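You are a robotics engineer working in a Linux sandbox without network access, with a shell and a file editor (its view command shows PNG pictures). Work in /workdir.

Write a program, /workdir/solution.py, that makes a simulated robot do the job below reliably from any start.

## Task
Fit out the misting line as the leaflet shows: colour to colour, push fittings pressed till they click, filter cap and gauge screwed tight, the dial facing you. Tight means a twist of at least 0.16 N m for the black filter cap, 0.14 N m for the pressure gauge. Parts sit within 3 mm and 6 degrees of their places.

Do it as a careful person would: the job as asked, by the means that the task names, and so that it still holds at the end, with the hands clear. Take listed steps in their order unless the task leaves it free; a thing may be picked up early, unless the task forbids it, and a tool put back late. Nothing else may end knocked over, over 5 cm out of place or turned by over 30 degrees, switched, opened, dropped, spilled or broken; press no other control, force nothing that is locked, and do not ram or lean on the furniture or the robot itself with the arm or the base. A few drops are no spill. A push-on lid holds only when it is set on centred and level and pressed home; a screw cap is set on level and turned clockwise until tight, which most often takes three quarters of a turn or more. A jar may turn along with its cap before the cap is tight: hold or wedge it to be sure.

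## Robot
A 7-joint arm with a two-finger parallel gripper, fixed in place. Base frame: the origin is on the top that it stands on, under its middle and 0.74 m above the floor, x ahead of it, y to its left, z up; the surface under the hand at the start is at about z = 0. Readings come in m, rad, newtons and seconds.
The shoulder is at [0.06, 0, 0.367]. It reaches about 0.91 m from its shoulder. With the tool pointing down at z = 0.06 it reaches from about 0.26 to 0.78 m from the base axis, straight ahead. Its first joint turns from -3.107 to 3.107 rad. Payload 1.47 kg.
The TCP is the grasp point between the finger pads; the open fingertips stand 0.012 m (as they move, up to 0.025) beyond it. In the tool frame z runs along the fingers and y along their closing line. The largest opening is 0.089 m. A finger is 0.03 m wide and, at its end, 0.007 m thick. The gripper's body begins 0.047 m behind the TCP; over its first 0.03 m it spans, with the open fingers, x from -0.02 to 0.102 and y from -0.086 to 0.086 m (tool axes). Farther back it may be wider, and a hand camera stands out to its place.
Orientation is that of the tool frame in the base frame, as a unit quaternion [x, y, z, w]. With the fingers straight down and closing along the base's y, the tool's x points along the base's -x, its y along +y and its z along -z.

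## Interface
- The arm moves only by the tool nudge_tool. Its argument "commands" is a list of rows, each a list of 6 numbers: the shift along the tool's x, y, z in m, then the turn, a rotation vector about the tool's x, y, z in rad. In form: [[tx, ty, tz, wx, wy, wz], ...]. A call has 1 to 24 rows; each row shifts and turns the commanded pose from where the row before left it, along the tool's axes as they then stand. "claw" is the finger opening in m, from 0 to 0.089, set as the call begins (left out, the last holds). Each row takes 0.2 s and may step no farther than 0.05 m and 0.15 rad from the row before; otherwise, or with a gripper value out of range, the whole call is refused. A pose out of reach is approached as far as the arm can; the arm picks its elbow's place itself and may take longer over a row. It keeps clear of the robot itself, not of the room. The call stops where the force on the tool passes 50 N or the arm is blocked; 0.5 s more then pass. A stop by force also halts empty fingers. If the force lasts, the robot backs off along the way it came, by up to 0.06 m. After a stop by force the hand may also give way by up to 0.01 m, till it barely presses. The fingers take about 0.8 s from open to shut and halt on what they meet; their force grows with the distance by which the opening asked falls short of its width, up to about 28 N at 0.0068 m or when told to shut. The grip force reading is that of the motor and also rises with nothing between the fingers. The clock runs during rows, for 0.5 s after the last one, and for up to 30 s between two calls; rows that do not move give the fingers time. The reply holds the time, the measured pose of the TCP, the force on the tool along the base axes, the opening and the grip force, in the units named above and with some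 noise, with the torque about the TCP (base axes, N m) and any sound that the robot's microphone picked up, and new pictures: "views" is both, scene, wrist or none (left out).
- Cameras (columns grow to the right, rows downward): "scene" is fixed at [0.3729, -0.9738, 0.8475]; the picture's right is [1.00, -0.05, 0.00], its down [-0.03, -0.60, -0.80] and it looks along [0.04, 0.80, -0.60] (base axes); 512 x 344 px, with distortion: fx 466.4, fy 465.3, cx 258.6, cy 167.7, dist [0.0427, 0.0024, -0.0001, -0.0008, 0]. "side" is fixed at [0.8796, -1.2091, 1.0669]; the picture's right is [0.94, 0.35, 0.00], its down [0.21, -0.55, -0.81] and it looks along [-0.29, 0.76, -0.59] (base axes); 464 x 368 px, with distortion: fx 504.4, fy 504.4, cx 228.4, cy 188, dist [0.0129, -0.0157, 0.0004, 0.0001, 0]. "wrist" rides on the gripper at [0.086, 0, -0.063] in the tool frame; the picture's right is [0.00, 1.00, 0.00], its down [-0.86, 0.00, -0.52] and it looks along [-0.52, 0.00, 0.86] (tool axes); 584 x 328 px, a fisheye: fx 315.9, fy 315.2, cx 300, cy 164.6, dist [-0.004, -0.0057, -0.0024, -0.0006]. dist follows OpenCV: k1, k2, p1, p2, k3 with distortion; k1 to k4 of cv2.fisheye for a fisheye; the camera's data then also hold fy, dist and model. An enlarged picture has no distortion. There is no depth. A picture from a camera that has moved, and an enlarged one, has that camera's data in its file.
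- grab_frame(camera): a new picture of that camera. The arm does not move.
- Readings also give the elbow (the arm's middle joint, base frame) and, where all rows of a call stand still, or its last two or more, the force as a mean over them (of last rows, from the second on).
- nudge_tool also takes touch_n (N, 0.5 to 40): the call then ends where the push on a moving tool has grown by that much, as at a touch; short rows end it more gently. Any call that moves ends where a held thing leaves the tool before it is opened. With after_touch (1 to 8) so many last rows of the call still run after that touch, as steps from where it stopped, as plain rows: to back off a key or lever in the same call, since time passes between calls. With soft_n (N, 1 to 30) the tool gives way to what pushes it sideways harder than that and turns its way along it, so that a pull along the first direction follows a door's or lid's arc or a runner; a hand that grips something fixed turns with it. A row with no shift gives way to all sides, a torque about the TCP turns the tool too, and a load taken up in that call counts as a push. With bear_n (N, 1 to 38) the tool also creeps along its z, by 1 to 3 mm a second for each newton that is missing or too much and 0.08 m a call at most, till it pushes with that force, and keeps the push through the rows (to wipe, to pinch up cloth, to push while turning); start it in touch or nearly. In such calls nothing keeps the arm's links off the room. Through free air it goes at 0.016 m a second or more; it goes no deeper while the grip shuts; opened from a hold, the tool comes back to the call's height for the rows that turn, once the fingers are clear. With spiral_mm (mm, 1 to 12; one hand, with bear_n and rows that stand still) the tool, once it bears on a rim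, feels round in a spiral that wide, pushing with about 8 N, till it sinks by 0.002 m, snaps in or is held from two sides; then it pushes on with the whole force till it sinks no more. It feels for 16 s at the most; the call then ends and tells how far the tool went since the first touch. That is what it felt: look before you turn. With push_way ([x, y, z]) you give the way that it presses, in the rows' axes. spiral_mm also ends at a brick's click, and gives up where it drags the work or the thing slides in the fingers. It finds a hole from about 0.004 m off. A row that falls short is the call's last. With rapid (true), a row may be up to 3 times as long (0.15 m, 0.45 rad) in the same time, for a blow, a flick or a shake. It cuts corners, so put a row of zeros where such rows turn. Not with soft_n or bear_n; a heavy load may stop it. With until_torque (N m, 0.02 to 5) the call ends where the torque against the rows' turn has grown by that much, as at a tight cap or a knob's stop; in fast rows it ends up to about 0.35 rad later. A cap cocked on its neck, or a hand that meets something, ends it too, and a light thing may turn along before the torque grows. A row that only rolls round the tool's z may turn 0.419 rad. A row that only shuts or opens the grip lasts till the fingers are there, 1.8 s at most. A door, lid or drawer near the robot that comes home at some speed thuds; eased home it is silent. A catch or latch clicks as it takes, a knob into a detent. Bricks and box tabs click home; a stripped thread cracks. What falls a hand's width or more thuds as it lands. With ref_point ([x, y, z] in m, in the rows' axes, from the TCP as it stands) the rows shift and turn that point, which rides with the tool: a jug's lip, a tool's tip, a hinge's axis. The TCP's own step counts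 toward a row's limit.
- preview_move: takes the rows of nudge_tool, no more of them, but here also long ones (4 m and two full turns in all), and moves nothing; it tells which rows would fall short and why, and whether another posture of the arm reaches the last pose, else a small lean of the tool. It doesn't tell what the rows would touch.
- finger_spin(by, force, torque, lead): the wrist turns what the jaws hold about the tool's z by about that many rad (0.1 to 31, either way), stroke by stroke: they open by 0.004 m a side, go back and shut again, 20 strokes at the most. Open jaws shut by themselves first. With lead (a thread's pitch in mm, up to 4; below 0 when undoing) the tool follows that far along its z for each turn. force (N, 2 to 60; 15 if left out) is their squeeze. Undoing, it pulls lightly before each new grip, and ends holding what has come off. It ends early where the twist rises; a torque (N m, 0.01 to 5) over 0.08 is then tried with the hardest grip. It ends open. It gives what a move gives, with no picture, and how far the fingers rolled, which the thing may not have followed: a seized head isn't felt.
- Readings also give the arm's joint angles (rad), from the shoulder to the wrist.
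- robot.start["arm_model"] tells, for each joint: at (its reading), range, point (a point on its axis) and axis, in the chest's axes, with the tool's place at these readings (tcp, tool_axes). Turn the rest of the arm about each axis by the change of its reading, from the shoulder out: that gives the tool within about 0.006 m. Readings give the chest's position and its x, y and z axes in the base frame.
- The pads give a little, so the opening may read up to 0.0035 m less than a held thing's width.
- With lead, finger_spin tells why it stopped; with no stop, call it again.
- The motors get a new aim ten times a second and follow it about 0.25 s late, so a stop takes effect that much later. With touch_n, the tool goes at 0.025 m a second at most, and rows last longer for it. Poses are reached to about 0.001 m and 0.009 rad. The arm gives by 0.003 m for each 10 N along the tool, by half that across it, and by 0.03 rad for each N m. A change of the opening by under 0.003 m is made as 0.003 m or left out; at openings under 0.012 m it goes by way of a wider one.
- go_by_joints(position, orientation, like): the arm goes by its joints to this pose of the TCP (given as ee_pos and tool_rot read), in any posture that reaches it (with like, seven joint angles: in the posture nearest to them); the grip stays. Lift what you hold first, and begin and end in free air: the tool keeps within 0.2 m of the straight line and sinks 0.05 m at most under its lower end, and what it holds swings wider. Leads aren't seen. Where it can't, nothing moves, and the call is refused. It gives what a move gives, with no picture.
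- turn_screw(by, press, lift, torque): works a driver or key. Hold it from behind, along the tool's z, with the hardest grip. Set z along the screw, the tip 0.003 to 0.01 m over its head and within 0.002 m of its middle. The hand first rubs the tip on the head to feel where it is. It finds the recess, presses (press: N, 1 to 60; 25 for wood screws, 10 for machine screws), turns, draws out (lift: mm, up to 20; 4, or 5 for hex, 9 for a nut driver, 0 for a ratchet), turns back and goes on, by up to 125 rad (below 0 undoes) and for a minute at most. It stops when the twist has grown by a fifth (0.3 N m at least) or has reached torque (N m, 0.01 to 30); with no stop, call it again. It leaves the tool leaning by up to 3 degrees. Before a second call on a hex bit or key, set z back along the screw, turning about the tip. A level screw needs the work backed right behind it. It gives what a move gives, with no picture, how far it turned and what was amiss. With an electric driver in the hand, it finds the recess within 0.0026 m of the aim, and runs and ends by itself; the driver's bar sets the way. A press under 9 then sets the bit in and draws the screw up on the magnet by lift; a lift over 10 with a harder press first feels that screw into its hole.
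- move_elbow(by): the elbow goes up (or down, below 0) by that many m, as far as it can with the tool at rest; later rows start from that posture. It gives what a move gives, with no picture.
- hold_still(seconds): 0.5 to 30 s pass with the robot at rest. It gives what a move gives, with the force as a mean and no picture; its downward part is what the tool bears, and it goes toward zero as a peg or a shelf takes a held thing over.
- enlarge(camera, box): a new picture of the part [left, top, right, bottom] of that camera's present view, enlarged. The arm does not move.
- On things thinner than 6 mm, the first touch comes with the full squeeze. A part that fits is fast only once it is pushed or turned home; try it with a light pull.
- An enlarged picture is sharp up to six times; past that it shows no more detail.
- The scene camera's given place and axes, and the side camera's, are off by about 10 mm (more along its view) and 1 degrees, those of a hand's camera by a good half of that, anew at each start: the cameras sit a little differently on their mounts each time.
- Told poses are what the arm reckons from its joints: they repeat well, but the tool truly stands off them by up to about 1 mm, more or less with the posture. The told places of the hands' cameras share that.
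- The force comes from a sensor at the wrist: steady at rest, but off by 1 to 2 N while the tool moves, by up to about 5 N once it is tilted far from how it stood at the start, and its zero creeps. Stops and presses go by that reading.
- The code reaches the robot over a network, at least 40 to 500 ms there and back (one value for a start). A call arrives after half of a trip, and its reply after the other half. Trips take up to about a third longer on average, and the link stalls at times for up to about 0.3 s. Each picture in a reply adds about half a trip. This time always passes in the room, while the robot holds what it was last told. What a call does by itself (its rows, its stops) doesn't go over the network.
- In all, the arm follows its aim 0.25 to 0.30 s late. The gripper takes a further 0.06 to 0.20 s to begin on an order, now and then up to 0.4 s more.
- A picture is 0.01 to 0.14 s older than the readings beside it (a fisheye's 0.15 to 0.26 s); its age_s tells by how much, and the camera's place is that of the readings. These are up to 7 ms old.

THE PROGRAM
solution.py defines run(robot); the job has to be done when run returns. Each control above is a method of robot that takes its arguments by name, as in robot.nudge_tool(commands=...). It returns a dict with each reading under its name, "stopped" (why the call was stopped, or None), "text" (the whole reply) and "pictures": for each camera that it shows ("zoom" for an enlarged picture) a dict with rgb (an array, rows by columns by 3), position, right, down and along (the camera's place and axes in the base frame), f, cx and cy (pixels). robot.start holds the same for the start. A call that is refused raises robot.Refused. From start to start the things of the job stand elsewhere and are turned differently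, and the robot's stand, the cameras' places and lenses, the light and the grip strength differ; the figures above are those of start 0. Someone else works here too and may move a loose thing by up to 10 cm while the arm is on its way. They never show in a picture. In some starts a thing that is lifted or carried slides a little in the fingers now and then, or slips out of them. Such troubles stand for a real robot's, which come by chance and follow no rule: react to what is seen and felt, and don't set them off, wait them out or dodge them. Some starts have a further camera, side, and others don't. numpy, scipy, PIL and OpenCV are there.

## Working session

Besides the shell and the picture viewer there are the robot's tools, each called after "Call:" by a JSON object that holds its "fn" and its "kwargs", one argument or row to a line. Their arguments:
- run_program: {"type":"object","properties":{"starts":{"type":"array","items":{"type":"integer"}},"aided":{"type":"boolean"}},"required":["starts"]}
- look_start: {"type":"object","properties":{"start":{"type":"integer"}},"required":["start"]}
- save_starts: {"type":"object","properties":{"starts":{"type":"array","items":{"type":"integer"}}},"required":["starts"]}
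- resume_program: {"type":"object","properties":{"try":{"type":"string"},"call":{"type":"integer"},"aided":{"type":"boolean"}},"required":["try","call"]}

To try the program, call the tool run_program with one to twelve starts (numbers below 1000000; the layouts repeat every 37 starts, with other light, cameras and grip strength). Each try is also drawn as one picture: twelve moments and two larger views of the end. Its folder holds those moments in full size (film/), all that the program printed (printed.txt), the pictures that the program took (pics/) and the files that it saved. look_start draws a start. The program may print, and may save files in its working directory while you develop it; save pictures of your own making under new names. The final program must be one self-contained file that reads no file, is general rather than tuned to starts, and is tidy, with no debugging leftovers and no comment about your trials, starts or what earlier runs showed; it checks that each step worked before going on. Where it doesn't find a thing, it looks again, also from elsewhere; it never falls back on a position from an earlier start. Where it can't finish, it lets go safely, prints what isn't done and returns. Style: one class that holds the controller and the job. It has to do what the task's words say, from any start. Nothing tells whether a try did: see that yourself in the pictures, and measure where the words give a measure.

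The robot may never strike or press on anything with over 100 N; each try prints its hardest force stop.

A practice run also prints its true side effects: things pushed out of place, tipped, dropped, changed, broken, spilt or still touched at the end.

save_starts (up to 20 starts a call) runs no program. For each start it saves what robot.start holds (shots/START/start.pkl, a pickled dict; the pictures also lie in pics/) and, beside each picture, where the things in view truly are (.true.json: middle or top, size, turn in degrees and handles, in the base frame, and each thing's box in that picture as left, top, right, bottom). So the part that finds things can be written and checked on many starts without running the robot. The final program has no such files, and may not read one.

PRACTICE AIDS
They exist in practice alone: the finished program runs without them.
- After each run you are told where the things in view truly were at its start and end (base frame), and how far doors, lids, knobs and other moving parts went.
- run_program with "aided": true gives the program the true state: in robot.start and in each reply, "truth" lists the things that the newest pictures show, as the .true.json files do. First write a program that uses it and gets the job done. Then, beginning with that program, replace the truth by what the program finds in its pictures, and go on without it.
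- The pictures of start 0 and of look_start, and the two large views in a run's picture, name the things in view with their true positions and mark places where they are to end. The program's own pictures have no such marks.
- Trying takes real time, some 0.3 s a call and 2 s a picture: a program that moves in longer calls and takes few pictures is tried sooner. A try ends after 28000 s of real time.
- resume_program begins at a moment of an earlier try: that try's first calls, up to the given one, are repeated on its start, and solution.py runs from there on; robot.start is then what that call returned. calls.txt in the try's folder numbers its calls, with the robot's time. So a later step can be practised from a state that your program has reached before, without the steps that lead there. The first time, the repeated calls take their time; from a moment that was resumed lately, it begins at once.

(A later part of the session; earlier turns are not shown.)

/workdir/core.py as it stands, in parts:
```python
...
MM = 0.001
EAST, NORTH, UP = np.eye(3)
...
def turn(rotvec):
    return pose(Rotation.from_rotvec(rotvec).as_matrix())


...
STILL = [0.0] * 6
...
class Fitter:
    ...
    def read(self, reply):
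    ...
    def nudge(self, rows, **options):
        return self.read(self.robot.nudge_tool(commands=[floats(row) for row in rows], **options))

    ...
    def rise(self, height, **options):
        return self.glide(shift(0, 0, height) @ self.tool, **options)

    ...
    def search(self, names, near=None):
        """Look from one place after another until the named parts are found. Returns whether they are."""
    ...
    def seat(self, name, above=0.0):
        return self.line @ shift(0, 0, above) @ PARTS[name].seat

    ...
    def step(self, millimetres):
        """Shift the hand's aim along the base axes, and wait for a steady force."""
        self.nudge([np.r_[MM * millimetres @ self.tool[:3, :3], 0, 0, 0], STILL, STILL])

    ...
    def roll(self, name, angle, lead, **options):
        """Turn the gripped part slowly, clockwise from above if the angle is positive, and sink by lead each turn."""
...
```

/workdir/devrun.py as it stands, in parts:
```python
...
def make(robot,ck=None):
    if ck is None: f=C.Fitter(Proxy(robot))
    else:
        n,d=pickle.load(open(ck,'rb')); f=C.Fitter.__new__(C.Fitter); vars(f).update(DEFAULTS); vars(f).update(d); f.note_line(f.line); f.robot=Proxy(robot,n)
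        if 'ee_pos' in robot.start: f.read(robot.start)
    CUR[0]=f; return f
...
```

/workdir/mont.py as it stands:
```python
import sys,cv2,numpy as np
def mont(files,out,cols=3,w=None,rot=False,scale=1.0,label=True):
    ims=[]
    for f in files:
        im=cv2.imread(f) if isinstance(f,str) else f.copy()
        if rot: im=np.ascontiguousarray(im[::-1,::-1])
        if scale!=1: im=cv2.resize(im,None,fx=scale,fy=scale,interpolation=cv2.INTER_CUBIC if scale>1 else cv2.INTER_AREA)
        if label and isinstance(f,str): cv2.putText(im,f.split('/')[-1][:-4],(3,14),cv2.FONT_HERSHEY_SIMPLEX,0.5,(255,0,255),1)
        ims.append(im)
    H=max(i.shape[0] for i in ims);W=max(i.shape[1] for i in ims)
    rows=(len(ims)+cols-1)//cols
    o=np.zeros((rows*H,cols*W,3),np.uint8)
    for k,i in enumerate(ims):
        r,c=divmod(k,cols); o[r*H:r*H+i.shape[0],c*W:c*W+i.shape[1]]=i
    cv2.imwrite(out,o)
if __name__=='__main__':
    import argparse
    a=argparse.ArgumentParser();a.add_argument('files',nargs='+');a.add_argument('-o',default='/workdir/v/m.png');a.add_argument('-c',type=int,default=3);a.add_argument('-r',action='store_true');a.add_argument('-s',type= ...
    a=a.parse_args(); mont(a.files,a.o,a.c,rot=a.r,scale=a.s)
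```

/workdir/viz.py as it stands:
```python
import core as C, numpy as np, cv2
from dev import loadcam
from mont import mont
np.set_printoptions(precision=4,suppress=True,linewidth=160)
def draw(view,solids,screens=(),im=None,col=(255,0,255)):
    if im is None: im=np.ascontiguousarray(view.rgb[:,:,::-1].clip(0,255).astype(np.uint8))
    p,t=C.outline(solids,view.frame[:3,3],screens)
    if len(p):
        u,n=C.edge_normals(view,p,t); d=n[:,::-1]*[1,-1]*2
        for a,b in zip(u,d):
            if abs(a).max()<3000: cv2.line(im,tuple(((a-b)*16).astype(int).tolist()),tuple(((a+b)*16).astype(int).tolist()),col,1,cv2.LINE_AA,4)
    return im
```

```bash
cd /workdir && T=1 python3 lv.py 26 8 '> screw_in gauge' 110 | sed 's/until_torque: /u/' | cut -c1-125 | awk '/> press/{exit} {print}'; python3 mont.py -o v/a.png -c 4 -s 0.6 $(ls runs/026_start8/fit_*gauge.jpg | tail -2) $(ls runs/026_start9/fit_*gauge.jpg | tail -6) $(ls runs/026_start4/fit_*gauge.jpg | tail -2)
```

```text
> screw_in gauge
> sight_dial
> hover gauge 0.06 0.06
#340 n {[-28.5,0.4,-28]} [372.4 47.9 192.3] F [0.7,2.2,-0.8] [-0.21,0.16,0.21] op57.5
#341 J [364.8 45.6 182.5] F [0.3,1.6,-1.2] [-0.22,0.11,0.08] op57.5
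#342 J [352.3 47.1 180.6] F [0.5,0.8,0.2] [-0.11,0.07,0.0] op57.5
#343 n {[0.1,-0.5,20.2]} [351.7 48.4 160. ] F [0.4,0.9,-0.2] [-0.11,0.05,0.0] op57.5
#344 n {claw: 0.06,[still]} [351.7 48.4 160. ] F [0.4,0.86,-0.26] [-0.11,0.05,-0.01] op63.6
#345 n {t6,[0.6,0.9,39.5]} [353.1 47.2 120.5] F [0.2,0.9,-0.2] [-0.11,0.02,0.0] op63.6
#346 n {t6,[-0.4,-0.2,0]} [353.2 47.2 120.7] F [0.0,0.9,0.0] [-0.12,0.0,0.0] op63.6
#347 n {t6,[-0.5,-0.2,0.1]} [352.  46.9 120.5] F [0.4,1.0,-0.2] [-0.13,0.06,0.0] op63.6
fit gauge m0.69 [351.7 47.7 57.1] [-0.00 -0.00 1.  ]
> grip gauge
#349 n {t6,[0.1,-0.4,0]} [351.7 47.9 120.5] F [0.4,0.7,0.0] [-0.08,0.06,0.0] op63.6
#350 n {t6,[0.3,0.1,0]} [352.8 48.2 120.6] F [0.3,0.5,-0.1] [-0.06,0.05,0.0] op63.6
#351 n {t6,[-0.3,0.3,0.1]} [351.7 47.8 120.5] F [0.7,0.7,-0.1] [-0.09,0.11,0.0] op63.6
#352 n {claw: 0.0,[still]} [351.9 48. 120.7] F [-0.03,2.61,0.03] [0.12,0.13,-0.03] op43.9
> face_dial
> loosen gauge
#353 n {t8,[0,0,-5]} [351.9 48. 120.7] F [0.2,0.9,-0.3] [-0.08,0.06,0.0] op43.9 STOP
#354 n {[0,0,-0.3,0,0,-1424]} [352.2 48. 121.2] F [0.4,1.1,-0.2] [-0.08,0.03,-0.03] op18. STOP the held thing left the tool; 
#355 n {t8,[0,0,-5]} [352.2 47.9 121.2] F [0.4,0.9,0.0] [-0.1,0.0,-0.01] op18. STOP
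#356 n {[0,0,-0.1,0,0,-400]} [352.3 47.9 121.3] F [0.29,0.31,-0.26] [-0.02,0.07,0.0] op18.
#357 n {t8,[0,0,-5]} [352.4 47.7 126. ] F [0.3,0.6,-0.7] [-0.08,0.04,0.0] op18.
#358 n {[0,0,0,0,0,751]} [352.4 47.8 126.5] F [0.26,0.21,-0.48] [0.0,0.05,-0.01] op18.
> push 4 0.01
#359 n {[still]} [352.5 47.8 126.5] F [0.3,0.19,-0.46] [-0.03,0.05,0.0] op18.
#360 n {t2,[0,0,12]} [352.3 47.9 121.4] F [-0.3,0.1,0.3] [-0.01,0.03,0.0] op18. STOP
#361 n {[-0.1,-0.1,1]} [352.3 47.9 121.4] F [-1.28,0.03,3.21] [-0.04,0.08,-0.01] op18.
#362 n {[-0.2,-0.2,1]} [352.3 47.9 121.4] F [-2.49,-0.16,6.24] [-0.05,0.06,-0.01] op18.
#363 n {[-0.3,-0.3,-1.9]} [352.2 47.9 121.4] F [2.31,1.39,-0.47] [-0.02,0.02,-0.02] op18.
#364 n {u0.1,[0,0,0.4,0,0,2000]} [352.2 48.1 121. ] F [4.93,2.75,-4.16] [-0.32,-0.02,0.03] op18.
#365 n {u0.1,[0,0,0.3,0,0,1612]} [352.3 48. 120.7] F [5.37,2.47,-4.05] [-0.08,0.1,0.03] op18.
> regrip gauge -2.9
#366 n {claw: 0.06,[still]} [352.7 48.2 120.3] F [0.63,0.86,-0.13] [-0.09,0.03,0.0] op63.6
#367 n {[0,0,0,0,0,-4712]} [351.7 48.1 121.4] F [0.7,0.6,0.3] [-0.08,0.1,0.0] op63.6
> grip gauge
#368 n {t6,[-0.6,0.3,1.5]} [352.  47.1 119.8] F [0.7,1.0,-0.1] [-0.14,0.1,0.0] op63.6
#369 n {claw: 0.0,[still]} [352.5 47.1 120.3] F [2.41,1.71,-0.11] [-0.14,0.19,-0.01] op43.5
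#370 n {u0.1,[0,0,0.4,0,0,2000]} [351.3 48.1 119.7] F [-1.19,4.02,0.0] [-0.07,-0.04,0.01] op43.5
#371 n {u0.1,[0,0,0.4,0,0,2000]} [352.7 49. 119.5] F [1.28,4.9,-0.25] [-0.05,0.12,0.02] op43.5
#372 n {u0.1,[0,0,0.2,0,0,722]} [353.1 48.5 119.4] F [1.38,4.37,-0.32] [-0.1,0.11,0.01] op43.5
> regrip gauge -2.9
#373 n {claw: 0.06,[still]} [351.7 47.1 119.6] F [0.68,1.5,-0.75] [-0.09,0.07,0.0] op63.6
#374 n {[0,0,0,0,0,-4712]} [352.2 47.4 119.4] F [0.5,0.6,-0.3] [-0.07,0.07,0.0] op63.6
> grip gauge
#375 n {t6,[0.1,0.1,0.3]} [352.2 47.3 119.4] F [0.6,0.5,-0.4] [-0.06,0.09,0.0] op63.6
#376 n {t6,[0.1,0.1,0.3]} [352.2 47.3 119.4] F [0.7,0.4,-0.4] [-0.05,0.1,0.0] op63.6
#377 n {t6,[0.1,0.1,0.3]} [352.  47.3 118.3] F [0.5,0.6,-0.7] [-0.07,0.07,0.0] op63.6
#378 n {claw: 0.0,[still]} [352.4 47.4 118.5] F [0.93,0.88,-0.23] [-0.06,0.05,0.0] op18.
#379 n {u0.1,[0,0,0.4,0,0,2000]} [351.6 48.1 118.3] F [1.52,1.65,-0.34] [-0.09,0.08,-0.01] op18.
#380 n {u0.1,[0,0,0.4,0,0,2000]} [352.4 48.5 117.9] F [3.46,4.77,-1.4] [-0.16,0.13,0.01] op18.
#381 n {u0.1,[0,0,0.2,0,0,711]} [352.7 48.2 117.7] F [4.54,2.01,-2.11] [-0.13,0.14,0.02] op18.
> regrip gauge -2.9
#382 n {claw: 0.06,[still]} [353.  48.4 116.6] F [0.69,0.7,-0.17] [-0.07,0.1,0.0] op64.3
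#383 n {[0,0,0,0,0,-4712]} [351.7 47.9 118.6] F [0.4,0.4,-0.3] [-0.04,0.07,0.0] op64.3
> grip gauge
#384 n {t6,[-0.2,0.2,0.3]} [352.5 48.1 118.4] F [0.1,0.3,-0.4] [-0.03,0.01,0.0] op64.3
#385 n {t6,[-0.2,-0.2,0.2]} [352.4 48. 118.4] F [0.0,0.3,-0.2] [-0.03,0.0,0.0] op64.3
#386 n {t6,[-0.1,-0.1,0.2]} [352.  46.6 118.5] F [0.3,0.6,-0.3] [-0.08,0.04,0.0] op64.3
#387 n {claw: 0.0,[still]} [352.8 47.1 118.9] F [-0.03,0.54,1.8] [-0.09,0.11,0.0] op43.5
#388 n {u0.1,[0,0,0.4,0,0,2000]} [351.1 48.2 118.8] F [-2.18,2.52,1.25] [-0.02,0.07,0.03] op43.5
#389 n {u0.1,[0,0,0.4,0,0,2000]} [352.7 49.1 118.1] F [-0.07,6.52,-0.21] [0.04,-0.19,0.02] op43.5
#390 n {u0.1,[0,0,0.1,0,0,708]} [353.3 48.4 118. ] F [2.3,4.18,-0.25] [-0.11,0.09,0.02] op43.5
> regrip gauge -2.9
#391 n {claw: 0.06,[still]} [353.3 48.5 118. ] F [0.45,0.58,-0.1] [-0.08,0.09,0.0] op63.6
#392 n {[0,0,0,0,0,-4712]} [351.5 47.4 118.3] F [0.6,0.5,-0.2] [-0.06,0.09,0.0] op63.6
> grip gauge
#393 n {t6,[-0.1,0.8,1.4]} [353.4 47.8 116.9] F [0.7,0.7,-0.2] [-0.09,0.1,0.0] op63.6
#394 n {t6,[0.1,-0.6,0]} [352.3 47.4 116.7] F [0.9,0.7,0.0] [-0.09,0.13,0.0] op63.6
#395 n {claw: 0.0,[still]} [352.6 47.5 116.7] F [1.0,0.74,0.01] [-0.09,0.14,-0.01] op18.
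#396 n {u0.1,[0,0,0.4,0,0,2000]} [352.2 47.5 116.6] F [0.8,0.6,0.2] [-0.03,0.11,-0.12] op18. STOP the torque grew by the amou
#397 n {[0,0,0,0,0,40]} [352.1 47.5 116.6] F [0.83,0.04,0.11] [-0.01,0.13,0.12] op18.
#398 n {[0,0,0,0,0,40]} [352.1 47.5 116.6] F [0.66,0.51,-0.14] [-0.06,0.09,0.15] op18.
#399 n {[0,0,0,0,0,40]} [352.1 47.6 116.6] F [0.5,0.31,0.24] [-0.04,0.07,0.16] op18.
#400 n {[0,0,0,0,0,40]} [352.1 47.6 116.6] F [0.76,0.51,0.1] [-0.06,0.1,0.18] op18.
#401 n {[0,0,0,0,0,40]} [352.1 47.6 116.6] F [0.77,0.08,0.21] [-0.03,0.08,0.2] op18.
#402 n {[0,0,0,0,0,15]} [352.1 47.6 116.6] F [0.79,0.22,0.31] [-0.08,0.09,0.23] op18.
#403 n {[0,0,0,0,0,15]} [352.  47.6 116.6] F [0.74,0.02,0.14] [-0.04,0.12,0.22] op18.
#404 n {[0,0,0,0,0,15]} [352.  47.6 116.6] F [0.7,0.03,0.03] [-0.07,0.1,0.24] op18.
#405 n {[0,0,0,0,0,15]} [352.  47.6 116.6] F [0.55,0.1,0.01] [-0.05,0.09,0.23] op18.
#406 n {[0,0,0,0,0,15]} [352.  47.6 116.6] F [0.74,0.15,0.1] [-0.05,0.09,0.24] op18.
#407 n {[0,0,0,0,0,15]} [352.  47.6 116.6] F [0.87,0.26,0.12] [-0.1,0.13,0.25] op18.
#408 n {[0,0,0,0,0,15]} [352.  47.7 116.6] F [0.64,0.39,0.03] [-0.14,0.08,0.24] op18.
#409 n {[0,0,0,0,0,15]} [352.  47.7 116.6] F [0.75,0.44,0.03] [-0.11,0.12,0.23] op18.
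#410 n {[0,0,0,0,0,15]} [352.  47.7 116.6] F [0.77,0.22,0.27] [-0.08,0.11,0.25] op18.
#411 n {[0,0,0,0,0,15]} [352.  47.7 116.6] F [0.65,-0.2,-0.03] [-0.05,0.09,0.39] op18.
#412 n {claw: 0.06,[still]} [352.  47.6 116.5] F [0.61,0.42,-0.15] [-0.08,0.09,0.0] op63.6
#413 n {[0.2,0,-40]} [351.5 47.6 156.6] F [0.6,0.4,0.2] [-0.05,0.09,0.0] op63.6
```

View /workdir/v/a.png

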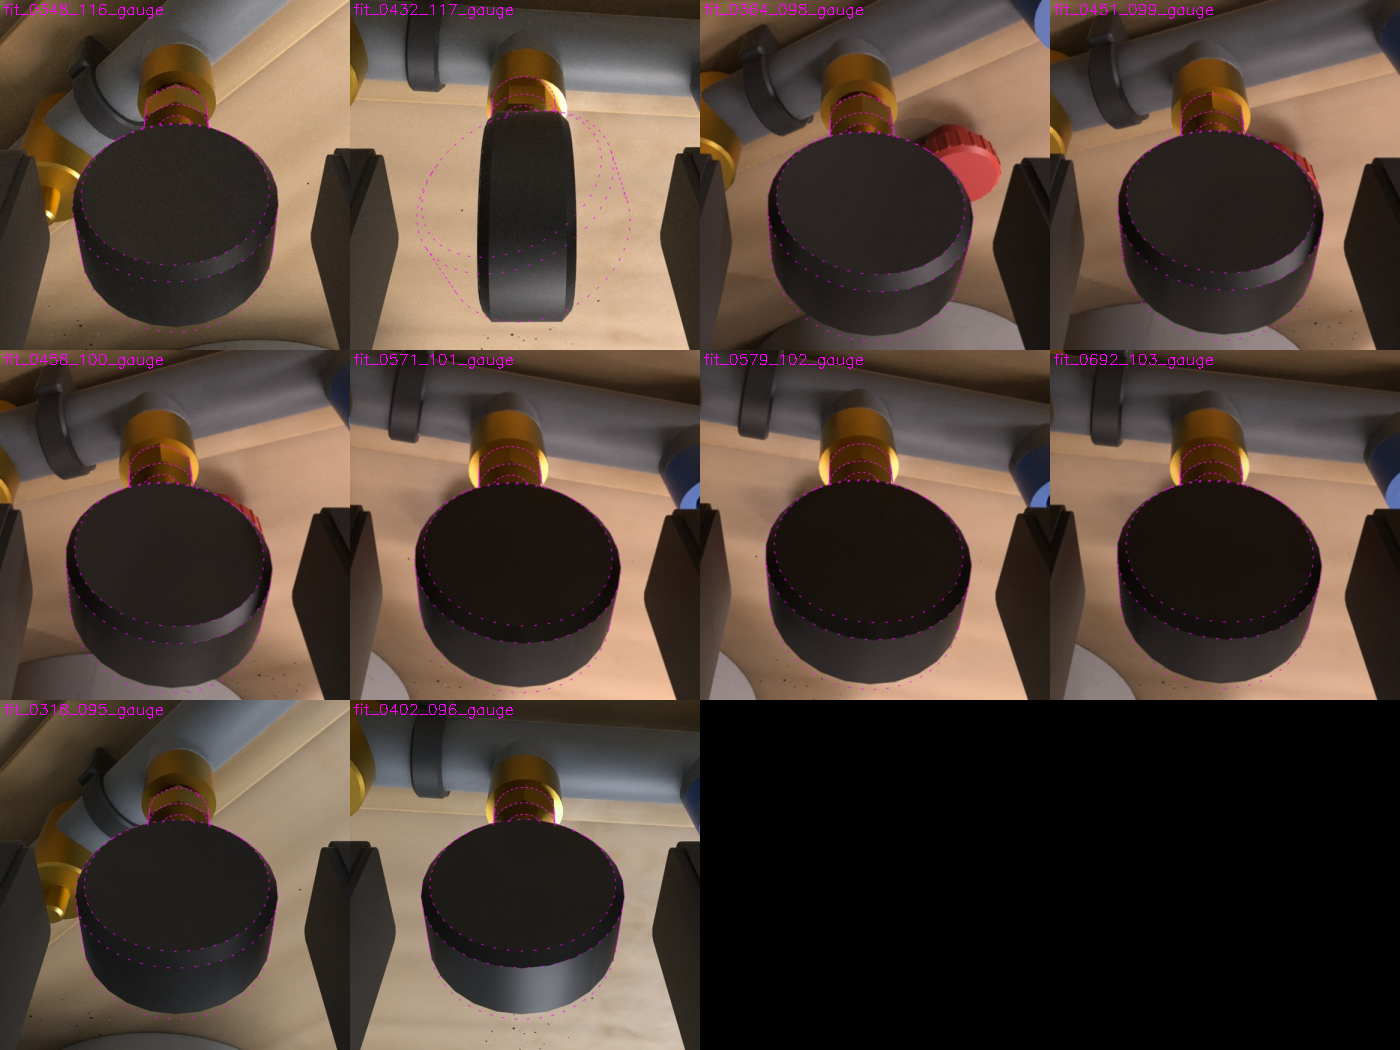

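```bash
cd /workdir && f() { T=1 python3 lv.py 26 $1 '> face_dial' $2 $3 | sed 's/until_torque: /u/; s/F \[\(.*\),\(.*\),\(.*\)\] \[.*,.*,\(.*\)\] op/Fz \3 Tz \4 op/' | grep -v -E "t6,|> grip|claw: 0.06|> regrip" | cut -c1-110; }; echo S4; f 4 14 0; echo S9a; f 9 16 0; echo S9b; f 9 62 1; echo S9c; f 9 64 2 | tail -22; python3 - <<'P'
import json,glob
for s in (4,8,9):
    import re
    L=open('/workdir/runs/026_start%d/log.txt'%s).read()
P
ls runs/026_start9 | grep -v fit_ | tr '\n' ' '
```

```text
S4
> face_dial
> loosen gauge
#321 n {t8,[0,0,-5]} [352.4 -22.5 121.7] Fz -0.2 Tz 0.01 op43.5 STOP
#322 n {[0,0,-0.1,0,0,-400]} [352.6 -22.4 121.7] Fz -0.1 Tz 0.02 op43.5
#323 n {t8,[0,0,-5]} [352.1 -22. 127.2] Fz -1.0 Tz 0.01 op43.5
#324 n {[0,0,0,0,0,-458]} [352. -21.8 127.1] Fz -0.89 Tz 0.01 op43.5
> push 4 0.01
#325 n {[still]} [352. -21.8 127.1] Fz -0.82 Tz 0.01 op43.5
#326 n {t2,[0,0,12]} [352.3 -22.1 122. ] Fz 0.0 Tz 0.01 op43.5 STOP
#327 n {[0,0.1,1]} [352.3 -22.1 122. ] Fz 2.69 Tz 0.01 op43.5
#328 n {[-0.1,-0.1,1]} [352.3 -22.1 122. ] Fz 5.49 Tz 0.01 op43.5
#329 n {[-0.3,-0.3,-1.8]} [352.3 -22.1 122. ] Fz -0.05 Tz 0.0 op43.5
#330 n {u0.1,[0,0,0.4,0,0,2000]} [352.4 -22.7 121.6] Fz -3.16 Tz 0.04 op43.9
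#331 n {u0.1,[0,0,0.4,0,0,1870]} [352.1 -22.5 121.2] Fz -4.13 Tz 0.0 op43.9
S9a
> face_dial
> loosen gauge
#367 n {t8,[0,0,-5]} [282.3 119. 121.5] Fz 0.5 Tz 0.01 op44.1 STOP
#368 n {[0,0,-0.1,0,0,-400]} [282.4 119.4 121.3] Fz 1.02 Tz -0.58 op45.8
#369 n {t8,[0,0,-5]} [282.4 119.5 121.3] Fz 0.4 Tz 0.01 op45.8 STOP
#370 n {[0,0,-0.1,0,0,-400]} [282.5 119.6 121.3] Fz 0.34 Tz 0.02 op45.8
#371 n {t8,[0,0,-5]} [282.2 119.4 126.4] Fz -0.5 Tz 0.01 op45.8
#372 n {[0,0,0,0,0,184]} [282.3 119.5 126. ] Fz -0.41 Tz 0.0 op45.8
> push 4 0.01
#373 n {[still]} [282.3 119.5 126. ] Fz -0.38 Tz 0.01 op45.8
#374 n {t2,[0,0,12]} [282. 119.4 121.6] Fz 0.5 Tz 0.01 op45.8 STOP
#375 n {[-0.2,0,1]} [282. 119.4 121.6] Fz 3.3 Tz 0.01 op45.8
#376 n {[-0.3,0,1]} [282. 119.4 121.6] Fz 6.72 Tz 0.01 op45.8
#377 n {[-0.5,-0.1,-2]} [282. 119.3 121.6] Fz -0.52 Tz 0.0 op45.8
#378 n {u0.1,[0,0,0.4,0,0,2000]} [281.5 117.7 121.4] Fz -2.95 Tz 0.04 op45.8
#379 n {u0.1,[0,0,0.3,0,0,1415]} [280.6 118. 121. ] Fz -2.01 Tz 0.04 op45.8
S9b
> face_dial
> loosen gauge
#461 n {[0,0,-0.4,0,0,-2000]} [280.9 119.2 118.3] Fz 4.8 Tz -0.03 op43.7
#462 n {[0,0,-0.2,0,0,-1055]} [280.8 118.7 118.5] Fz 6.3 Tz -0.01 op43.7
#464 n {[0,0,0,0,0,4712]} [282.1 118.7 117.3] Fz 0.4 Tz 0.01 op63.7
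#466 n {claw: 0.0,[still]} [281.5 118.6 118. ] Fz 0.97 Tz 0.02 op17.8
#467 n {[0,0,-0.4,0,0,-2000]} [281.5 118.9 118.4] Fz 0.56 Tz 0.03 op17.8
#468 n {[0,0,-0.4,0,0,-2000]} [281.3 118.9 118.7] Fz 5.97 Tz -0.03 op17.8
#469 n {[0,0,-0.2,0,0,-715]} [281.3 118.9 118.8] Fz 6.25 Tz -0.02 op17.8
#471 n {[0,0,0,0,0,4712]} [282. 119. 118.1] Fz 0.2 Tz 0.01 op64.
#473 n {claw: 0.0,[still]} [281.4 118.7 118.8] Fz 1.19 Tz 0.03 op43.7
#474 n {[0,0,-0.4,0,0,-2000]} [281.3 118.6 119.2] Fz 4.6 Tz -0.02 op43.7
#475 n {[0,0,-0.4,0,0,-2000]} [281.5 118.7 119.6] Fz 4.03 Tz -0.02 op43.7
#476 n {[0,0,-0.1,0,0,-704]} [281.5 118.8 119.7] Fz 3.79 Tz -0.03 op43.7
#478 n {[0,0,0,0,0,4712]} [282.2 118.8 118.3] Fz 0.5 Tz 0.01 op63.7
#481 n {claw: 0.0,[still]} [281.5 119. 119.9] Fz 0.62 Tz 0.0 op17.8
#482 n {[0,0,-0.4,0,0,-2000]} [281.2 118.5 120.3] Fz 1.72 Tz -0.02 op17.8
#483 n {t8,[0,0,-5]} [281.2 118.4 120.3] Fz 0.6 Tz 0.04 op17.8 STOP
#484 n {[0,0,-0.4,0,0,-2000]} [281.6 118.6 120.7] Fz 0.47 Tz 0.01 op17.8
#485 n {t8,[0,0,-5]} [281.6 118.6 120.7] Fz 0.5 Tz 0.02 op17.8 STOP
#486 n {[0,0,-0.1,0,0,-703]} [281.6 118.9 120.8] Fz 0.5 Tz 0.02 op17.8
#487 n {t8,[0,0,-5]} [281.6 118.9 120.8] Fz 0.3 Tz 0.0 op17.8 STOP
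#489 n {[0,0,0,0,0,4712]} [281.7 119. 120.6] Fz 0.6 Tz 0.01 op64.
#491 n {claw: 0.0,[still]} [281.3 118.9 120.7] Fz 0.9 Tz 0.0 op43.7
#492 n {[0,0,-0.4,0,0,-2000]} [281.1 118.6 121.1] Fz 0.59 Tz 0.0 op43.7
#493 n {t8,[0,0,-5]} [281. 118.7 126.2] Fz -0.1 Tz 0.0 op43.7
#494 n {[0,0,0,0,0,-172]} [281.5 119. 126.3] Fz 0.16 Tz 0.01 op43.7
> push 4 0.01
#495 n {[still]} [281.5 119. 126.3] Fz -0.03 Tz 0.0 op43.7
#496 n {t2,[0.1,0,12]} [280.9 118.3 121.3] Fz 0.4 Tz -0.01 op43.7 STOP
#497 n {[0.2,0,1]} [280.9 118.4 121.3] Fz 4.32 Tz 0.01 op43.7
#498 n {[-0.3,0.1,-1.2]} [280.9 118.4 121.3] Fz 1.23 Tz 0.01 op43.7
#499 n {u0.1,[0,0,0.4,0,0,2000]} [280.9 118.8 120.9] Fz -3.05 Tz 0.0 op43.7
#500 n {u0.1,[0,0,0.3,0,0,1584]} [281.8 118.6 120.6] Fz -3.48 Tz -0.02 op43.7
#501 n {u0.1,[0,0,0,0,0,142]} [281.8 118.6 120.6] Fz -3.38 Tz 0.0 op43.7
#503 n {[0,0,0,0,0,-4712]} [281.5 119.2 121.3] Fz 0.4 Tz 0.01 op63.7
#507 n {claw: 0.0,[still]} [281.7 118.1 119.9] Fz 0.8 Tz 0.01 op17.8
#508 n {u0.1,[0,0,0.4,0,0,2000]} [281. 118.4 119.5] Fz 0.48 Tz 0.04 op17.8
#509 n {u0.1,[0,0,0.4,0,0,2000]} [281.5 118.9 119.1] Fz 0.12 Tz -0.03 op17.8
S9c
#607 n {t8,[0,0,-5]} [281.1 118.5 119.4] Fz 0.3 Tz 0.03 op17.8 STOP
#608 n {[0,0,-0.4,0,0,-2000]} [281.6 118.7 119.8] Fz 0.82 Tz 0.03 op17.8
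#609 n {t8,[0,0,-5]} [281.6 118.7 119.8] Fz 0.6 Tz 0.03 op17.8 STOP
#610 n {[0,0,-0.2,0,0,-720]} [281.6 118.8 120.1] Fz 0.61 Tz 0.04 op17.8
#611 n {t8,[0,0,-5]} [281.6 118.8 120.1] Fz 0.3 Tz 0.04 op17.8 STOP
#613 n {[0,0,0,0,0,4712]} [281.9 119.2 119.9] Fz 0.5 Tz 0.02 op63.7
#616 n {claw: 0.0,[still]} [281.2 119.1 120.8] Fz 0.9 Tz 0.01 op43.7
#617 n {[0,0,-0.4,0,0,-2000]} [281.1 118.1 121.1] Fz 1.87 Tz -0.01 op43.7
#618 n {t8,[0,0,-5]} [281.1 118.1 121.1] Fz 0.4 Tz 0.03 op43.7 STOP
#619 n {[0,0,-0.1,0,0,-612]} [281.3 118.4 121.1] Fz 0.57 Tz 0.02 op43.7
#620 n {t8,[0,0,-5]} [281.1 118.4 126. ] Fz -0.2 Tz 0.01 op43.7
#621 n {[0,0,0,0,0,534]} [281.4 118.4 126.1] Fz 0.01 Tz 0.02 op43.7
> push 4 0.01
#622 n {[still]} [281.4 118.4 126.1] Fz -0.06 Tz 0.02 op43.7
#623 n {t2,[0,0,12]} [281. 118.2 121.1] Fz 0.7 Tz 0.01 op43.7 STOP
#624 n {[0,0,1]} [281.1 118.2 121.1] Fz 3.66 Tz 0.02 op43.7
#625 n {[-0.2,-0.1,1]} [281.1 118.3 121.1] Fz 7.0 Tz 0.02 op43.7
#626 n {[-0.3,-0.1,-2]} [281. 118.2 121.1] Fz 0.61 Tz 0.02 op43.7
#627 n {u0.1,[0,0,0.4,0,0,2000]} [281.1 118.9 120.9] Fz -4.34 Tz 0.04 op43.7
#628 n {u0.1,[0,0,0.3,0,0,1507]} [282.1 118.6 120.6] Fz -5.81 Tz 0.01 op43.7
#629 n {u0.1,[0,0,0,0,0,142]} [282.2 118.5 120.6] Fz -5.97 Tz 0.05 op43.7
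#631 n {[0,0,0,0,0,-4712]} [280. 118.3 121.4] Fz 0.6 Tz 0.02 op63.7
calls.txt ck_blue_nozzle.pkl ck_blue_riser.pkl ck_blue_valve.pkl ck_bung.pkl ck_cap.pkl ck_gauge.pkl ck_green_riser.pkl ck_green_valve.pkl ck_knob.pkl ck_screen.pkl ck_yellow_nozzle.pkl ck_yellow_riser.pkl ck_yellow_valve.pkl film film.png log.txt pics printed.txt solution.py 
```

```bash
cd /workdir && sed -n 362,372p runs/026_start9/calls.txt | cut -c1-160; grep -c REFUSED runs/026_start*/log.txt; for s in 0 1 2 3 4 5 6; do echo "025 s$s: $(awk '/> face_dial/{p=1} /> regrip/{p=0} p' runs/025_start$s/log.txt | grep -o -E "(-?[0-9.]+\] op [0-9.]+)" | head -5 | tr '\n' ' ')"; done; grep -m6 REFUSED runs/026_start7/log.txt | cut -c1-250
```

```text
362 614.8 s nudge_tool
363 617.4 s nudge_tool
364 617.6 s enlarge
365 619.1 s nudge_tool
366 621.2 s nudge_tool
367 622.4 s nudge_tool
368 624.5 s nudge_tool
369 625.7 s nudge_tool
370 627.8 s nudge_tool
371 629.0 s nudge_tool
372 630.6 s nudge_tool
runs/026_start4/log.txt:2
runs/026_start7/log.txt:178
runs/026_start8/log.txt:0
runs/026_start9/log.txt:2
025 s0: -0.01] op 0.0437 0.0] op 0.0437 -0.01] op 0.0437 -0.01] op 0.0437 -0.01] op 0.0437 
025 s1: 0.0] op 0.018 0.01] op 0.018 0.0] op 0.018 0.01] op 0.018 0.0] op 0.018 
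025 s2: -0.01] op 0.018 -0.01] op 0.018 -0.02] op 0.018 -0.03] op 0.018 -0.03] op 0.018 
025 s3: -0.01] op 0.0179 0.0] op 0.0179 0.0] op 0.0179 -0.01] op 0.0179 -0.01] op 0.0179 
025 s4: 0.0] op 0.0439 0.0] op 0.0439 0.01] op 0.0439 0.0] op 0.0439 0.0] op 0.0439 
025 s5: 0.0] op 0.044 -0.01] op 0.044 0.0] op 0.044 0.0] op 0.044 -0.01] op 0.044 
025 s6: 0.0] op 0.018 0.0] op 0.018 0.0] op 0.018 0.0] op 0.018 0.0] op 0.018 
   REFUSED go_by_joints it found no way there; nothing moved [-0.61 -0.41  1.02  2.37 -1.47 -0.33  0.61]
   REFUSED go_by_joints it found no way there; nothing moved [-0.61 -0.41  1.02  2.37 -1.47 -0.33  0.61]
   REFUSED go_by_joints it found no way there; nothing moved [ 0.41 -0.25  0.19  3.15  1.56  0.36 -1.48]
   REFUSED go_by_joints it found no way there; nothing moved [ 0.77 -0.3  -0.13  3.06  1.78  0.07 -1.1 ]
   REFUSED go_by_joints it found no way there; nothing moved [ 0.77 -0.3  -0.13  3.06  1.78  0.07 -1.1 ]
   REFUSED go_by_joints it found no way there; nothing moved [ 0.77 -0.3  -0.13  3.06  1.78  0.07 -1.1 ]
```

```bash
cd /workdir && cat > tq.py <<'P'
import re,sys
for a in sys.argv[1:]:
    r,s=a.split(':'); L=open('runs/%s_start%s/log.txt'%(r.zfill(3),s)).read().split('\n')
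    on=False; tot=0; out=[]
    for l in L:
        if l.startswith('> face_dial'): on=True; tot=0; out=[]
        if on and l.startswith('> push'): tot=0; out=[]
        if on and l.startswith('> press'): on=False; print(a,' '.join(out[-26:]))
        m=re.search(r"'sum': \[.*?, .*?, .*?, .*?, .*?, (.*?)\].*\[.*, (.*?)\] op ([0-9.]+)(.*)",l)
        if on and m and float(m[3])<0.05 and abs(float(m[1]))>5:
            tot+=float(m[1])/1000; out.append('%s%.2f:%s'%('*' if 'stopped' in m[4] else '',float(m[1])/1000,m[2]))
        if on and l.startswith('> regrip'): out.append('|')
P
python3 tq.py 25:0 25:1 25:2 25:3 25:4 26:9 26:4
```

```text
25:0 1.56:-0.02 | 2.00:-0.04 2.00:0.02 0.72:0.03 | 2.00:-0.02 2.00:-0.03 0.70:-0.01 | 2.00:0.02 2.00:-0.03 0.72:-0.01 | *2.00:-0.12 0.04:0.12 0.04:0.14 0.04:0.17 0.04:0.18 0.04:0.2 0.04:0.2 0.04:0.23 0.01:0.17 0.04:0.23 0.01:0.22 0.01:0.4
25:1 0.14:-0.04 | 2.00:0.04 2.00:0.0 0.52:0.02 0.14:-0.03 | 2.00:0.03 2.00:-0.02 0.51:-0.03 0.14:0.03 | *2.00:-0.12 0.04:0.14 0.04:0.13 0.04:0.17 0.04:0.19 0.04:0.21 0.01:0.23 0.01:0.26 0.01:0.25 0.01:0.25 0.01:0.18 0.04:0.25 0.01:0.25 0.01:0.43
25:2 | 2.00:-0.05 2.00:-0.03 0.70:-0.03 0.13:-0.02 | 2.00:-0.05 2.00:-0.01 0.62:-0.01 | 2.00:0.04 2.00:0.0 *0.65:-0.16 | 0.04:0.12 0.04:0.13 0.04:0.17 0.04:0.18 0.04:0.2 0.01:0.22 0.01:0.19 0.01:0.23 0.01:0.15 0.04:0.21 0.01:0.26 0.01:0.7
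25:3 2.00:0.0 2.00:0.03 0.74:-0.02 | 2.00:0.03 2.00:-0.03 0.70:0.0 | 2.00:0.03 2.00:0.02 *0.72:-0.14 0.04:0.16 0.04:0.17 0.04:0.18 0.04:0.2 0.01:0.23 0.01:0.24 0.01:0.23 0.01:0.25 0.01:0.23 0.01:0.25 0.01:0.23 0.01:0.23 0.01:0.24 0.01:0.25 0.01:0.67
25:4 0.74:0.04 | 2.00:0.0 2.00:-0.01 0.70:0.03 | 2.00:0.0 2.00:0.0 0.71:0.0 | *2.00:-0.13 0.04:0.16 0.04:0.16 0.04:0.19 0.04:0.21 0.01:0.23 0.01:0.21 0.01:0.25 0.01:0.23 0.01:0.25 0.01:0.24 0.01:0.26 0.01:0.22 0.01:0.25 0.01:0.24 0.01:0.39
26:9 2.00:-0.01 2.00:0.0 0.72:0.02 | 2.00:-0.02 2.00:0.03 0.68:0.04 | *2.00:-0.12 0.04:0.15 0.04:0.14 0.04:0.18 0.04:0.2 0.01:0.2 0.01:0.21 0.01:0.23 0.01:0.23 0.01:0.25 0.01:0.25 0.01:0.25 0.01:0.24 0.01:0.26 0.01:0.22 0.01:0.25 0.01:0.24 0.01:0.6
26:9 | 2.00:0.04 2.00:0.03 0.70:0.03 | 2.00:-0.01 2.00:0.04 0.71:0.03 | *2.00:-0.1 0.04:0.12 0.04:0.15 0.04:0.16 0.04:0.18 0.04:0.22 0.01:0.21 0.04:0.24 0.01:0.24 0.01:0.26 0.01:0.26 0.01:0.26 0.01:0.26 0.01:0.24 0.01:0.26 0.01:0.25 0.01:0.53
26:9 2.00:0.03 2.00:0.02 0.66:-0.01 | 2.00:0.01 2.00:-0.02 0.70:0.0 | 2.00:-0.02 2.00:0.04 0.70:0.04 | *2.00:-0.1 0.04:0.15 0.04:0.16 0.04:0.18 0.04:0.19 0.04:0.21 0.04:0.25 0.01:0.27 0.01:0.26 0.01:0.25 0.01:0.23 0.01:0.26 0.01:0.26 0.01:0.43
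26:4 2.00:0.03 2.00:0.03 0.72:0.03 | 2.00:0.02 2.00:0.03 0.70:0.02 | *2.00:-0.11 0.04:0.14 0.04:0.14 0.04:0.15 0.04:0.18 0.04:0.22 0.01:0.23 0.01:0.22 0.01:0.24 0.01:0.23 0.01:0.25 0.01:0.22 0.01:0.25 0.01:0.22 0.01:0.25 0.01:0.21 0.01:0.24 0.01:0.6
```

```bash
cd /workdir && grep -c REFUSED runs/025_start3/log.txt; sed -n 303,311p runs/025_start3/calls.txt; grep -E "#30[3-9] |#31[01] " runs/025_start3/log.txt | cut -c1-60; cat > solution.py <<'P'
import sys; sys.path.insert(0,'/workdir')
from devrun import *
from core import *
def run(robot):
    f=make(robot,'/workdir/runs/025_start3/ck_gauge.pkl'); f.held=None
    f.places['gauge']=f.seat('gauge',0.004)@turn(np.pi/2*UP)
    def lift():
        s=f.rise(5*MM,touch_n=8); return bool(s)
    def down(peak,wait=0):
        f.nudge([STILL]*2); z=f.wrench[2]
        f.rise(-0.008,pace=1.5*MM,touch_n=2)
        for _ in range(12):
            if f.wrench[2]-z>peak: break
            f.step(-0.4*UP)
        p=f.wrench[2]-z
        if wait: f.nudge([STILL]*wait)
        f.step((f.wrench[2]-z-1)*0.28*UP)
        return round(p,1),round(f.wrench[2]-z,1),round(f.tool[2,3]*1000,1)
    def release(pull,each):
        out=[]
        for k in range(14):
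            if pull: f.step(pull*UP)
            z=f.tool[2,3]
            f.roll('gauge',-each,0); out.append((round(f.wrench[5],2),round(f.wrench[2],1),round((f.tool[2,3]-z)*1000,1)))
            if not lift(): return k+1,out
        return None,out
    for peak,wait in ((1,0),(3,0),(3,8),(5,0),(7,0),(10,0),(7,0),(3,0)):
        d=down(peak,wait); b=lift(); print('peak',peak,wait,d,'caught',b)
        if not b:
            d=down(peak,wait); n=0
            for n in range(1,9):
                f.roll('gauge',0.05,0)
                if lift(): break
                down(peak,wait)
            print('   caught after',n,'x0.05 with lifts between')
            if n==8: continue
        r=release(0 if peak<7 else 1.2,0.05); print('   release',str(r).replace('np.float64','').replace(' ',''))
        f.roll('gauge',0.05*(r[0] or 0),0)
P
```

```text
2
303 571.1 s nudge_tool
304 572.6 s nudge_tool
305 574.1 s nudge_tool
306 575.4 s nudge_tool
307 577.0 s nudge_tool
308 578.3 s nudge_tool
309 580.3 s nudge_tool
310 581.8 s nudge_tool
311 583.3 s nudge_tool
  #303 t571 nudge {'sum': [0.1, -0.0, 1.0, 0.0, 0.0, 0.0]} [
  #304 t573 nudge {'sum': [0.1, -0.2, 1.0, 0.0, 0.0, 0.0]} [
  #305 t574 nudge {'sum': [0.3, -0.2, -1.7, 0.0, 0.0, 0.0]} 
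  #306 t575 nudge {'touch_n': 8, 'sum': [0.0, -0.0, -5.0, 0.
  #307 t577 nudge {'sum': [0.0, 0.0, 0.0, 0.0, 0.0, -57.0]} 
  #308 t578 nudge {'sum': [0.0, 0.0, 0.0, 0.0, 0.0, 0.0]} [ 
  #309 t580 nudge {'touch_n': 2, 'sum': [-0.0, 0.0, 12.0, 0.
  #310 t582 nudge {'sum': [0.0, 0.0, 1.0, 0.0, 0.0, 0.0]} [ 
  #311 t583 nudge {'sum': [0.1, -0.1, -1.2, 0.0, 0.0, 0.0]} 
```

Call:
{"fn": "resume_program", "kwargs": {
  "try": "025_start3",
  "call": 307,
  "aided": true
}}

```text
start 3: the program ran to its end; ended at 741 s after 110 calls; force stops 0; side effects: mist gauge is still touched; picture: runs/027_start3/film.png
truly, at the start (base frame, m): filter screen middle [0.43, 0.07, 0.033], turned -124.0 degrees; black filter cap middle [0.165, -0.177, 0.016], turned 97.0 degrees; pressure gauge middle [0.493, -0.198, 0.01], turned -128.0 degrees; red tap knob middle [0.399, 0.005, 0.013], turned 8.0 degrees; white bung middle [0.495, -0.028, 0.013], turned 35.0 degrees; blue riser middle [0.384, -0.138, 0.046], turned -84.0 degrees; yellow riser middle [0.389, -0.188, 0.056], turned -84.0 degrees; green riser middle [0.379, -0.089, 0.066], turned -84.0 degrees; blue check valve middle [0.565, -0.411, 0.013], turned -117.0 degrees; yellow check valve middle [0.469, -0.469, 0.013], turned -169.0 degrees; green check valve middle [0.436, -0.406, 0.013], turned -114.0 degrees; blue mist nozzle middle [0.352, -0.443, 0.009], turned 165.0 degrees; yellow mist nozzle middle [0.187, -0.445, 0.009], turned -124.0 degrees; green mist nozzle middle [0.136, -0.3, 0.009], turned 133.0 degrees; misting leaflet middle [0.632, -0.15, 0.133], turned -90.0 degrees; riser holder middle [0.388, -0.178, 0.011], turned -84.0 degrees
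truly, at the end (base frame, m): filter screen middle [0.284, 0.015, 0.055], turned -154.0 degrees; black filter cap middle [0.283, 0.015, 0.079], turned 172.0 degrees; pressure gauge middle [0.283, -0.115, 0.098], turned -95.0 degrees; red tap knob middle [0.399, 0.005, 0.013], turned 8.0 degrees; white bung middle [0.495, -0.028, 0.013], turned 35.0 degrees; blue riser middle [0.384, -0.138, 0.046], turned -84.0 degrees; yellow riser middle [0.389, -0.188, 0.056], turned -84.0 degrees; green riser middle [0.379, -0.089, 0.066], turned -84.0 degrees; blue check valve middle [0.565, -0.411, 0.013], turned -117.0 degrees; yellow check valve middle [0.469, -0.469, 0.013], turned -169.0 degrees; green check valve middle [0.436, -0.406, 0.013], turned -114.0 degrees; blue mist nozzle middle [0.352, -0.443, 0.009], turned 165.0 degrees; yellow mist nozzle middle [0.187, -0.445, 0.009], turned -124.0 degrees; green mist nozzle middle [0.136, -0.3, 0.009], turned 133.0 degrees; riser holder middle [0.388, -0.178, 0.011], turned -84.0 degrees; bung holder middle [0.248, 0.15, 0.01], turned -90.0 degrees
peak 1 0 (np.float64(2.7), np.float64(0.2), np.float64(121.4)) caught False
   caught after 1 x0.05 with lifts between
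   release (2,[((-0.01),(-0.3),(0.0)),((0.0),(-0.4),(0.0))])
peak 3 0 (np.float64(4.2), np.float64(0.9), np.float64(122.0)) caught True
   release (2,[((-0.07),(-0.3),(0.0)),((0.0),(-0.4),(0.0))])
peak 3 8 (np.float64(4.2), np.float64(1.0), np.float64(122.2)) caught True
   release (1,[((0.0),(-0.2),(0.0))])
peak 5 0 (np.float64(7.6), np.float64(1.2), np.float64(122.5)) caught True
   release (3,[((-0.9),(-0.0),(0.0)),((-1.11),(-0.1),(0.0)),((0.0),(-0.8),(-0.4))])
peak 7 0 (np.float64(7.6), np.float64(1.3), np.float64(123.1)) caught True
   release (1,[((-0.01),(-1.1),(0.5))])
peak 10 0 (np.float64(11.2), np.float64(1.3), np.float64(123.2)) caught True
   release (1,[((-0.01),(-1.1),(0.6))])
peak 7 0 (np.float64(7.6), np.float64(0.9), np.float64(123.5)) caught True
   release (1,[((0.0),(-1.3),(0.5))])
peak 3 0 (np.float64(4.2), np.float64(0.9), np.float64(123.5)) caught True
   release (1,[((-0.01),(-0.5),(-0.2))])
```

```bash
cd /workdir && python3 lv.py 26 9 '> present yellow nozzle' 44 0 | cut -c1-140; for s in 4 8 9; do echo S$s; awk '/> fit blue nozzle/{p=1} p' runs/026_start$s/log.txt | grep -E "^> (present|put_down|push|pick|sweep|search|press)|^! (set_in|fetch|fasten)|RESULT" | sed 's/ yellow nozzle//; s/ blue nozzle//; s/^> //; s/ [0-9]* 0\.0.*//' | tr '\n' ',' | cut -c1-900; echo; done
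```

```text
> present yellow nozzle
> layovers yellow nozzle
> put_down
#1933 n {[0.1,0.2,-120]} [566.8 29. 179.2] F [-1.1,0.2,0.0] op17.8
#1934 J [ 447.4 -227.3 177.9] F [-1.0,0.3,-0.1] op17.8
#1935 n {[-1,-0.5,100.1]} [ 447.9 -226.  77.6] F [-1.3,0.5,-0.4] op17.8
fit yellow nozzle m0.73 [ 453.6 -241.2  58.6] [-0.33 0.94 0.  ]
#1937 n {t5,[0.4,0.4,46.8]} [ 447.9 -227.  31.8] F [-1.1,0.1,0.0] op17.8
#1938 n {t5,[-0.2,0.1,0.5]} [ 447.7 -226.9  30.4] F [-1.0,0.3,-0.1] op17.8
#1939 n {t2,[0,0,1.5]} [ 447.7 -227.  29.1] F [-1.1,0.3,0.0] op17.8
#1940 n {t2,[0,0,1.5]} [ 447.5 -226.9  28.6] F [-1.0,0.3,0.4] op17.8 STOP
#1941 n {claw: 0.03,[still]} [ 447.5 -226.9  28.6] F [-1.1,0.2,0.18] op31.8
#1942 n {t8,[0.2,0,-40]} [ 447.6 -226.6  68.4] F [-1.2,0.5,0.0] op31.8
> fetch yellow nozzle
> pick yellow nozzle
#1943 n {claw: 0.03,[still]} [ 447.7 -226.7  68.4] F [-1.12,0.48,-0.02] op31.8
#1944 n {[0.7,0.1,-120]} [ 448.1 -226.5 188.4] F [-1.2,0.1,0.0] op31.8
#1945 J [ 447.7 -226.8 177.3] F [-0.8,0.2,0.2] op31.8
#1946 n {[0.7,0,100.5]} [ 448.2 -226.9  76.3] F [-0.9,0.0,0.3] op31.8
fit yellow nozzle m0.91 [ 455.4 -241.3  9.9] [-0.33 0.94 0.00]
#1949 n {t6,[0.1,-1.9,19.4]} [ 449.7 -226.5  57. ] F [-1.0,0.2,0.1] op31.8
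#1950 n {t6,[-0.1,-0.4,30.1]} [ 450.3 -226.8  26.8] F [-1.2,0.6,0.0] op31.8
#1951 n {t6,[-0.3,0,0]} [ 450.2 -226.6  26.9] F [-1.1,0.6,0.0] op31.8
#1952 n {claw: 0.0,[still]} [ 450.5 -225.8  27. ] F [-1.15,0.44,-0.04] op17.5
#1953 n {t15,[0,0,-30]} [ 450.4 -225.7  56.8] F [-1.2,0.4,-0.1] op17.5
fit yellow nozzle m0.73 [ 456.5 -241.1  38.9] [-0.34 0.94  0.00]
> set_in yellow nozzle
> present yellow nozzle
#1955 n {[-0.1,-0.2,-120]} [ 450.1 -226.6 177. ] F [-1.1,0.4,0.0] op17.5
#1956 J [335.7 -62. 232.9] F [-2.5,0.3,-1.1] op17.5
#1957 J [358.3 19.5 269.5] F [-4.1,-0.4,-1.4] op17.5
#1958 n {[60,0.3,-0.3]} [357.5 19.6 209.6] F [-3.9,-0.5,-1.2] op17.5
> sight_base yellow nozzle
#1959 n {[0,19.8,15.2]} [347.5 42.5 209.2] F [-3.7,-0.5,-1.2] op17.5
fit yellow valve m0.74 [366.6 33.4 136.6] [0. 0. 1.]
#1961 n {[-0.4,-40,-30]} [367.5 -4. 210.2] F [-4.0,-0.4,-1.1] op17.5
fit yellow valve m0.79 [366.4 33.8 136.5] [0. 0. 1.]
#1963 n {t5,[2.8,20,14.1]} [357.4 18.6 207.9] F [-4.0,-0.4,-1.1] op17.5
fit yellow nozzle m0.48 [366.  33.7 191.6] [-0.00 -0.   1.  ]
fit yellow nozzle m0.48 [366.  33.7 191.7] [-0.00 -0.00 1.  ]
#1965 n {t5,[7.5,-0.1,-0.3]} [357.  18.6 200.1] F [-3.9,-0.2,-0.9] op17.5
fit yellow nozzle m0.48 [366.1 33.6 183.7] [-0.00 -0.   1.  ]
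fit yellow nozzle m0.48 [366.  33.6 183.7] [-0.00 0.   1.  ]
#1967 n {t5,[3.7,-0.5,-0.1]} [358.2 18.1 196.7] F [-3.9,-0.3,-1.2] op17.5
S4
! fetch there is no room for the fingers,sweep,! fetch it had to be slid out into the open,search,pick,present,put_down,pick,present,push,press 44,push,RESULT True,pick,present,put_down,pick,present,put_down,! set_in it has slipped out of the fingers,search,pick,present,push,press 44,push,! fasten it has come off its base,search,pick,present,push,! set_in it doesn't go in,present,push,! set_in it doesn't go in,put_down,pick,present,put_down,pick,present,put_down,pick,present,put_down,pick,present,put_down,pick,present,put_down,pick,present,put_down,pick,present,push,! set_in it doesn't go in,present,push,! set_in it doesn't go in,put_down,! set_in a pose is out of reach,put_down,! set_in there is no place to put it down,put_down,! set_in there is no place to put it down,put_down,! set_in there is no place to put it down,put_down,! set_in there is no place to put it down,put_down,! set_in

S8
pick,present,put_down,pick,present,put_down,pick,present,push,press 44,push,RESULT True,pick,present,put_down,pick,present,put_down,pick,present,put_down,pick,present,put_down,pick,present,put_down,pick,present,put_down,pick,present,put_down,pick,present,put_down,pick,present,put_down,pick,present,put_down,pick,present,put_down,pick,present,put_down,pick,present,push,! set_in it doesn't go in,present,push,! set_in it doesn't go in,put_down,pick,present,put_down,pick,present,put_down,pick,present,put_down,pick,present,put_down,pick,present,put_down,pick,present,put_down,pick,present,put_down,pick,present,put_down,pick,present,put_down,pick,present,put_down,pick,present,put_down,RESULT False,

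S9
pick,present,! set_in it has slipped out of the fingers,search,pick,present,put_down,pick,present,put_down,pick,present,put_down,pick,present,put_down,pick,present,put_down,pick,present,put_down,pick,present,put_down,pick,present,put_down,pick,present,put_down,pick,present,put_down,pick,present,put_down,pick,present,put_down,pick,present,put_down,pick,present,put_down,pick,present,put_down,pick,present,put_down,pick,present,put_down,pick,present,put_down,pick,present,push,press 44,push,RESULT True,pick,present,put_down,pick,present,push,! set_in it doesn't go in,present,push,! set_in it doesn't go in,put_down,pick,present,put_down,pick,present,put_down,pick,present,put_down,pick,present,push,! set_in it doesn't go in,present,push,! set_in it doesn't go in,put_down,pick,present,put_down,pick,present,put_down,pick,present,put_down,! set_in it has slipped out of the fingers,search,pick,pres
```

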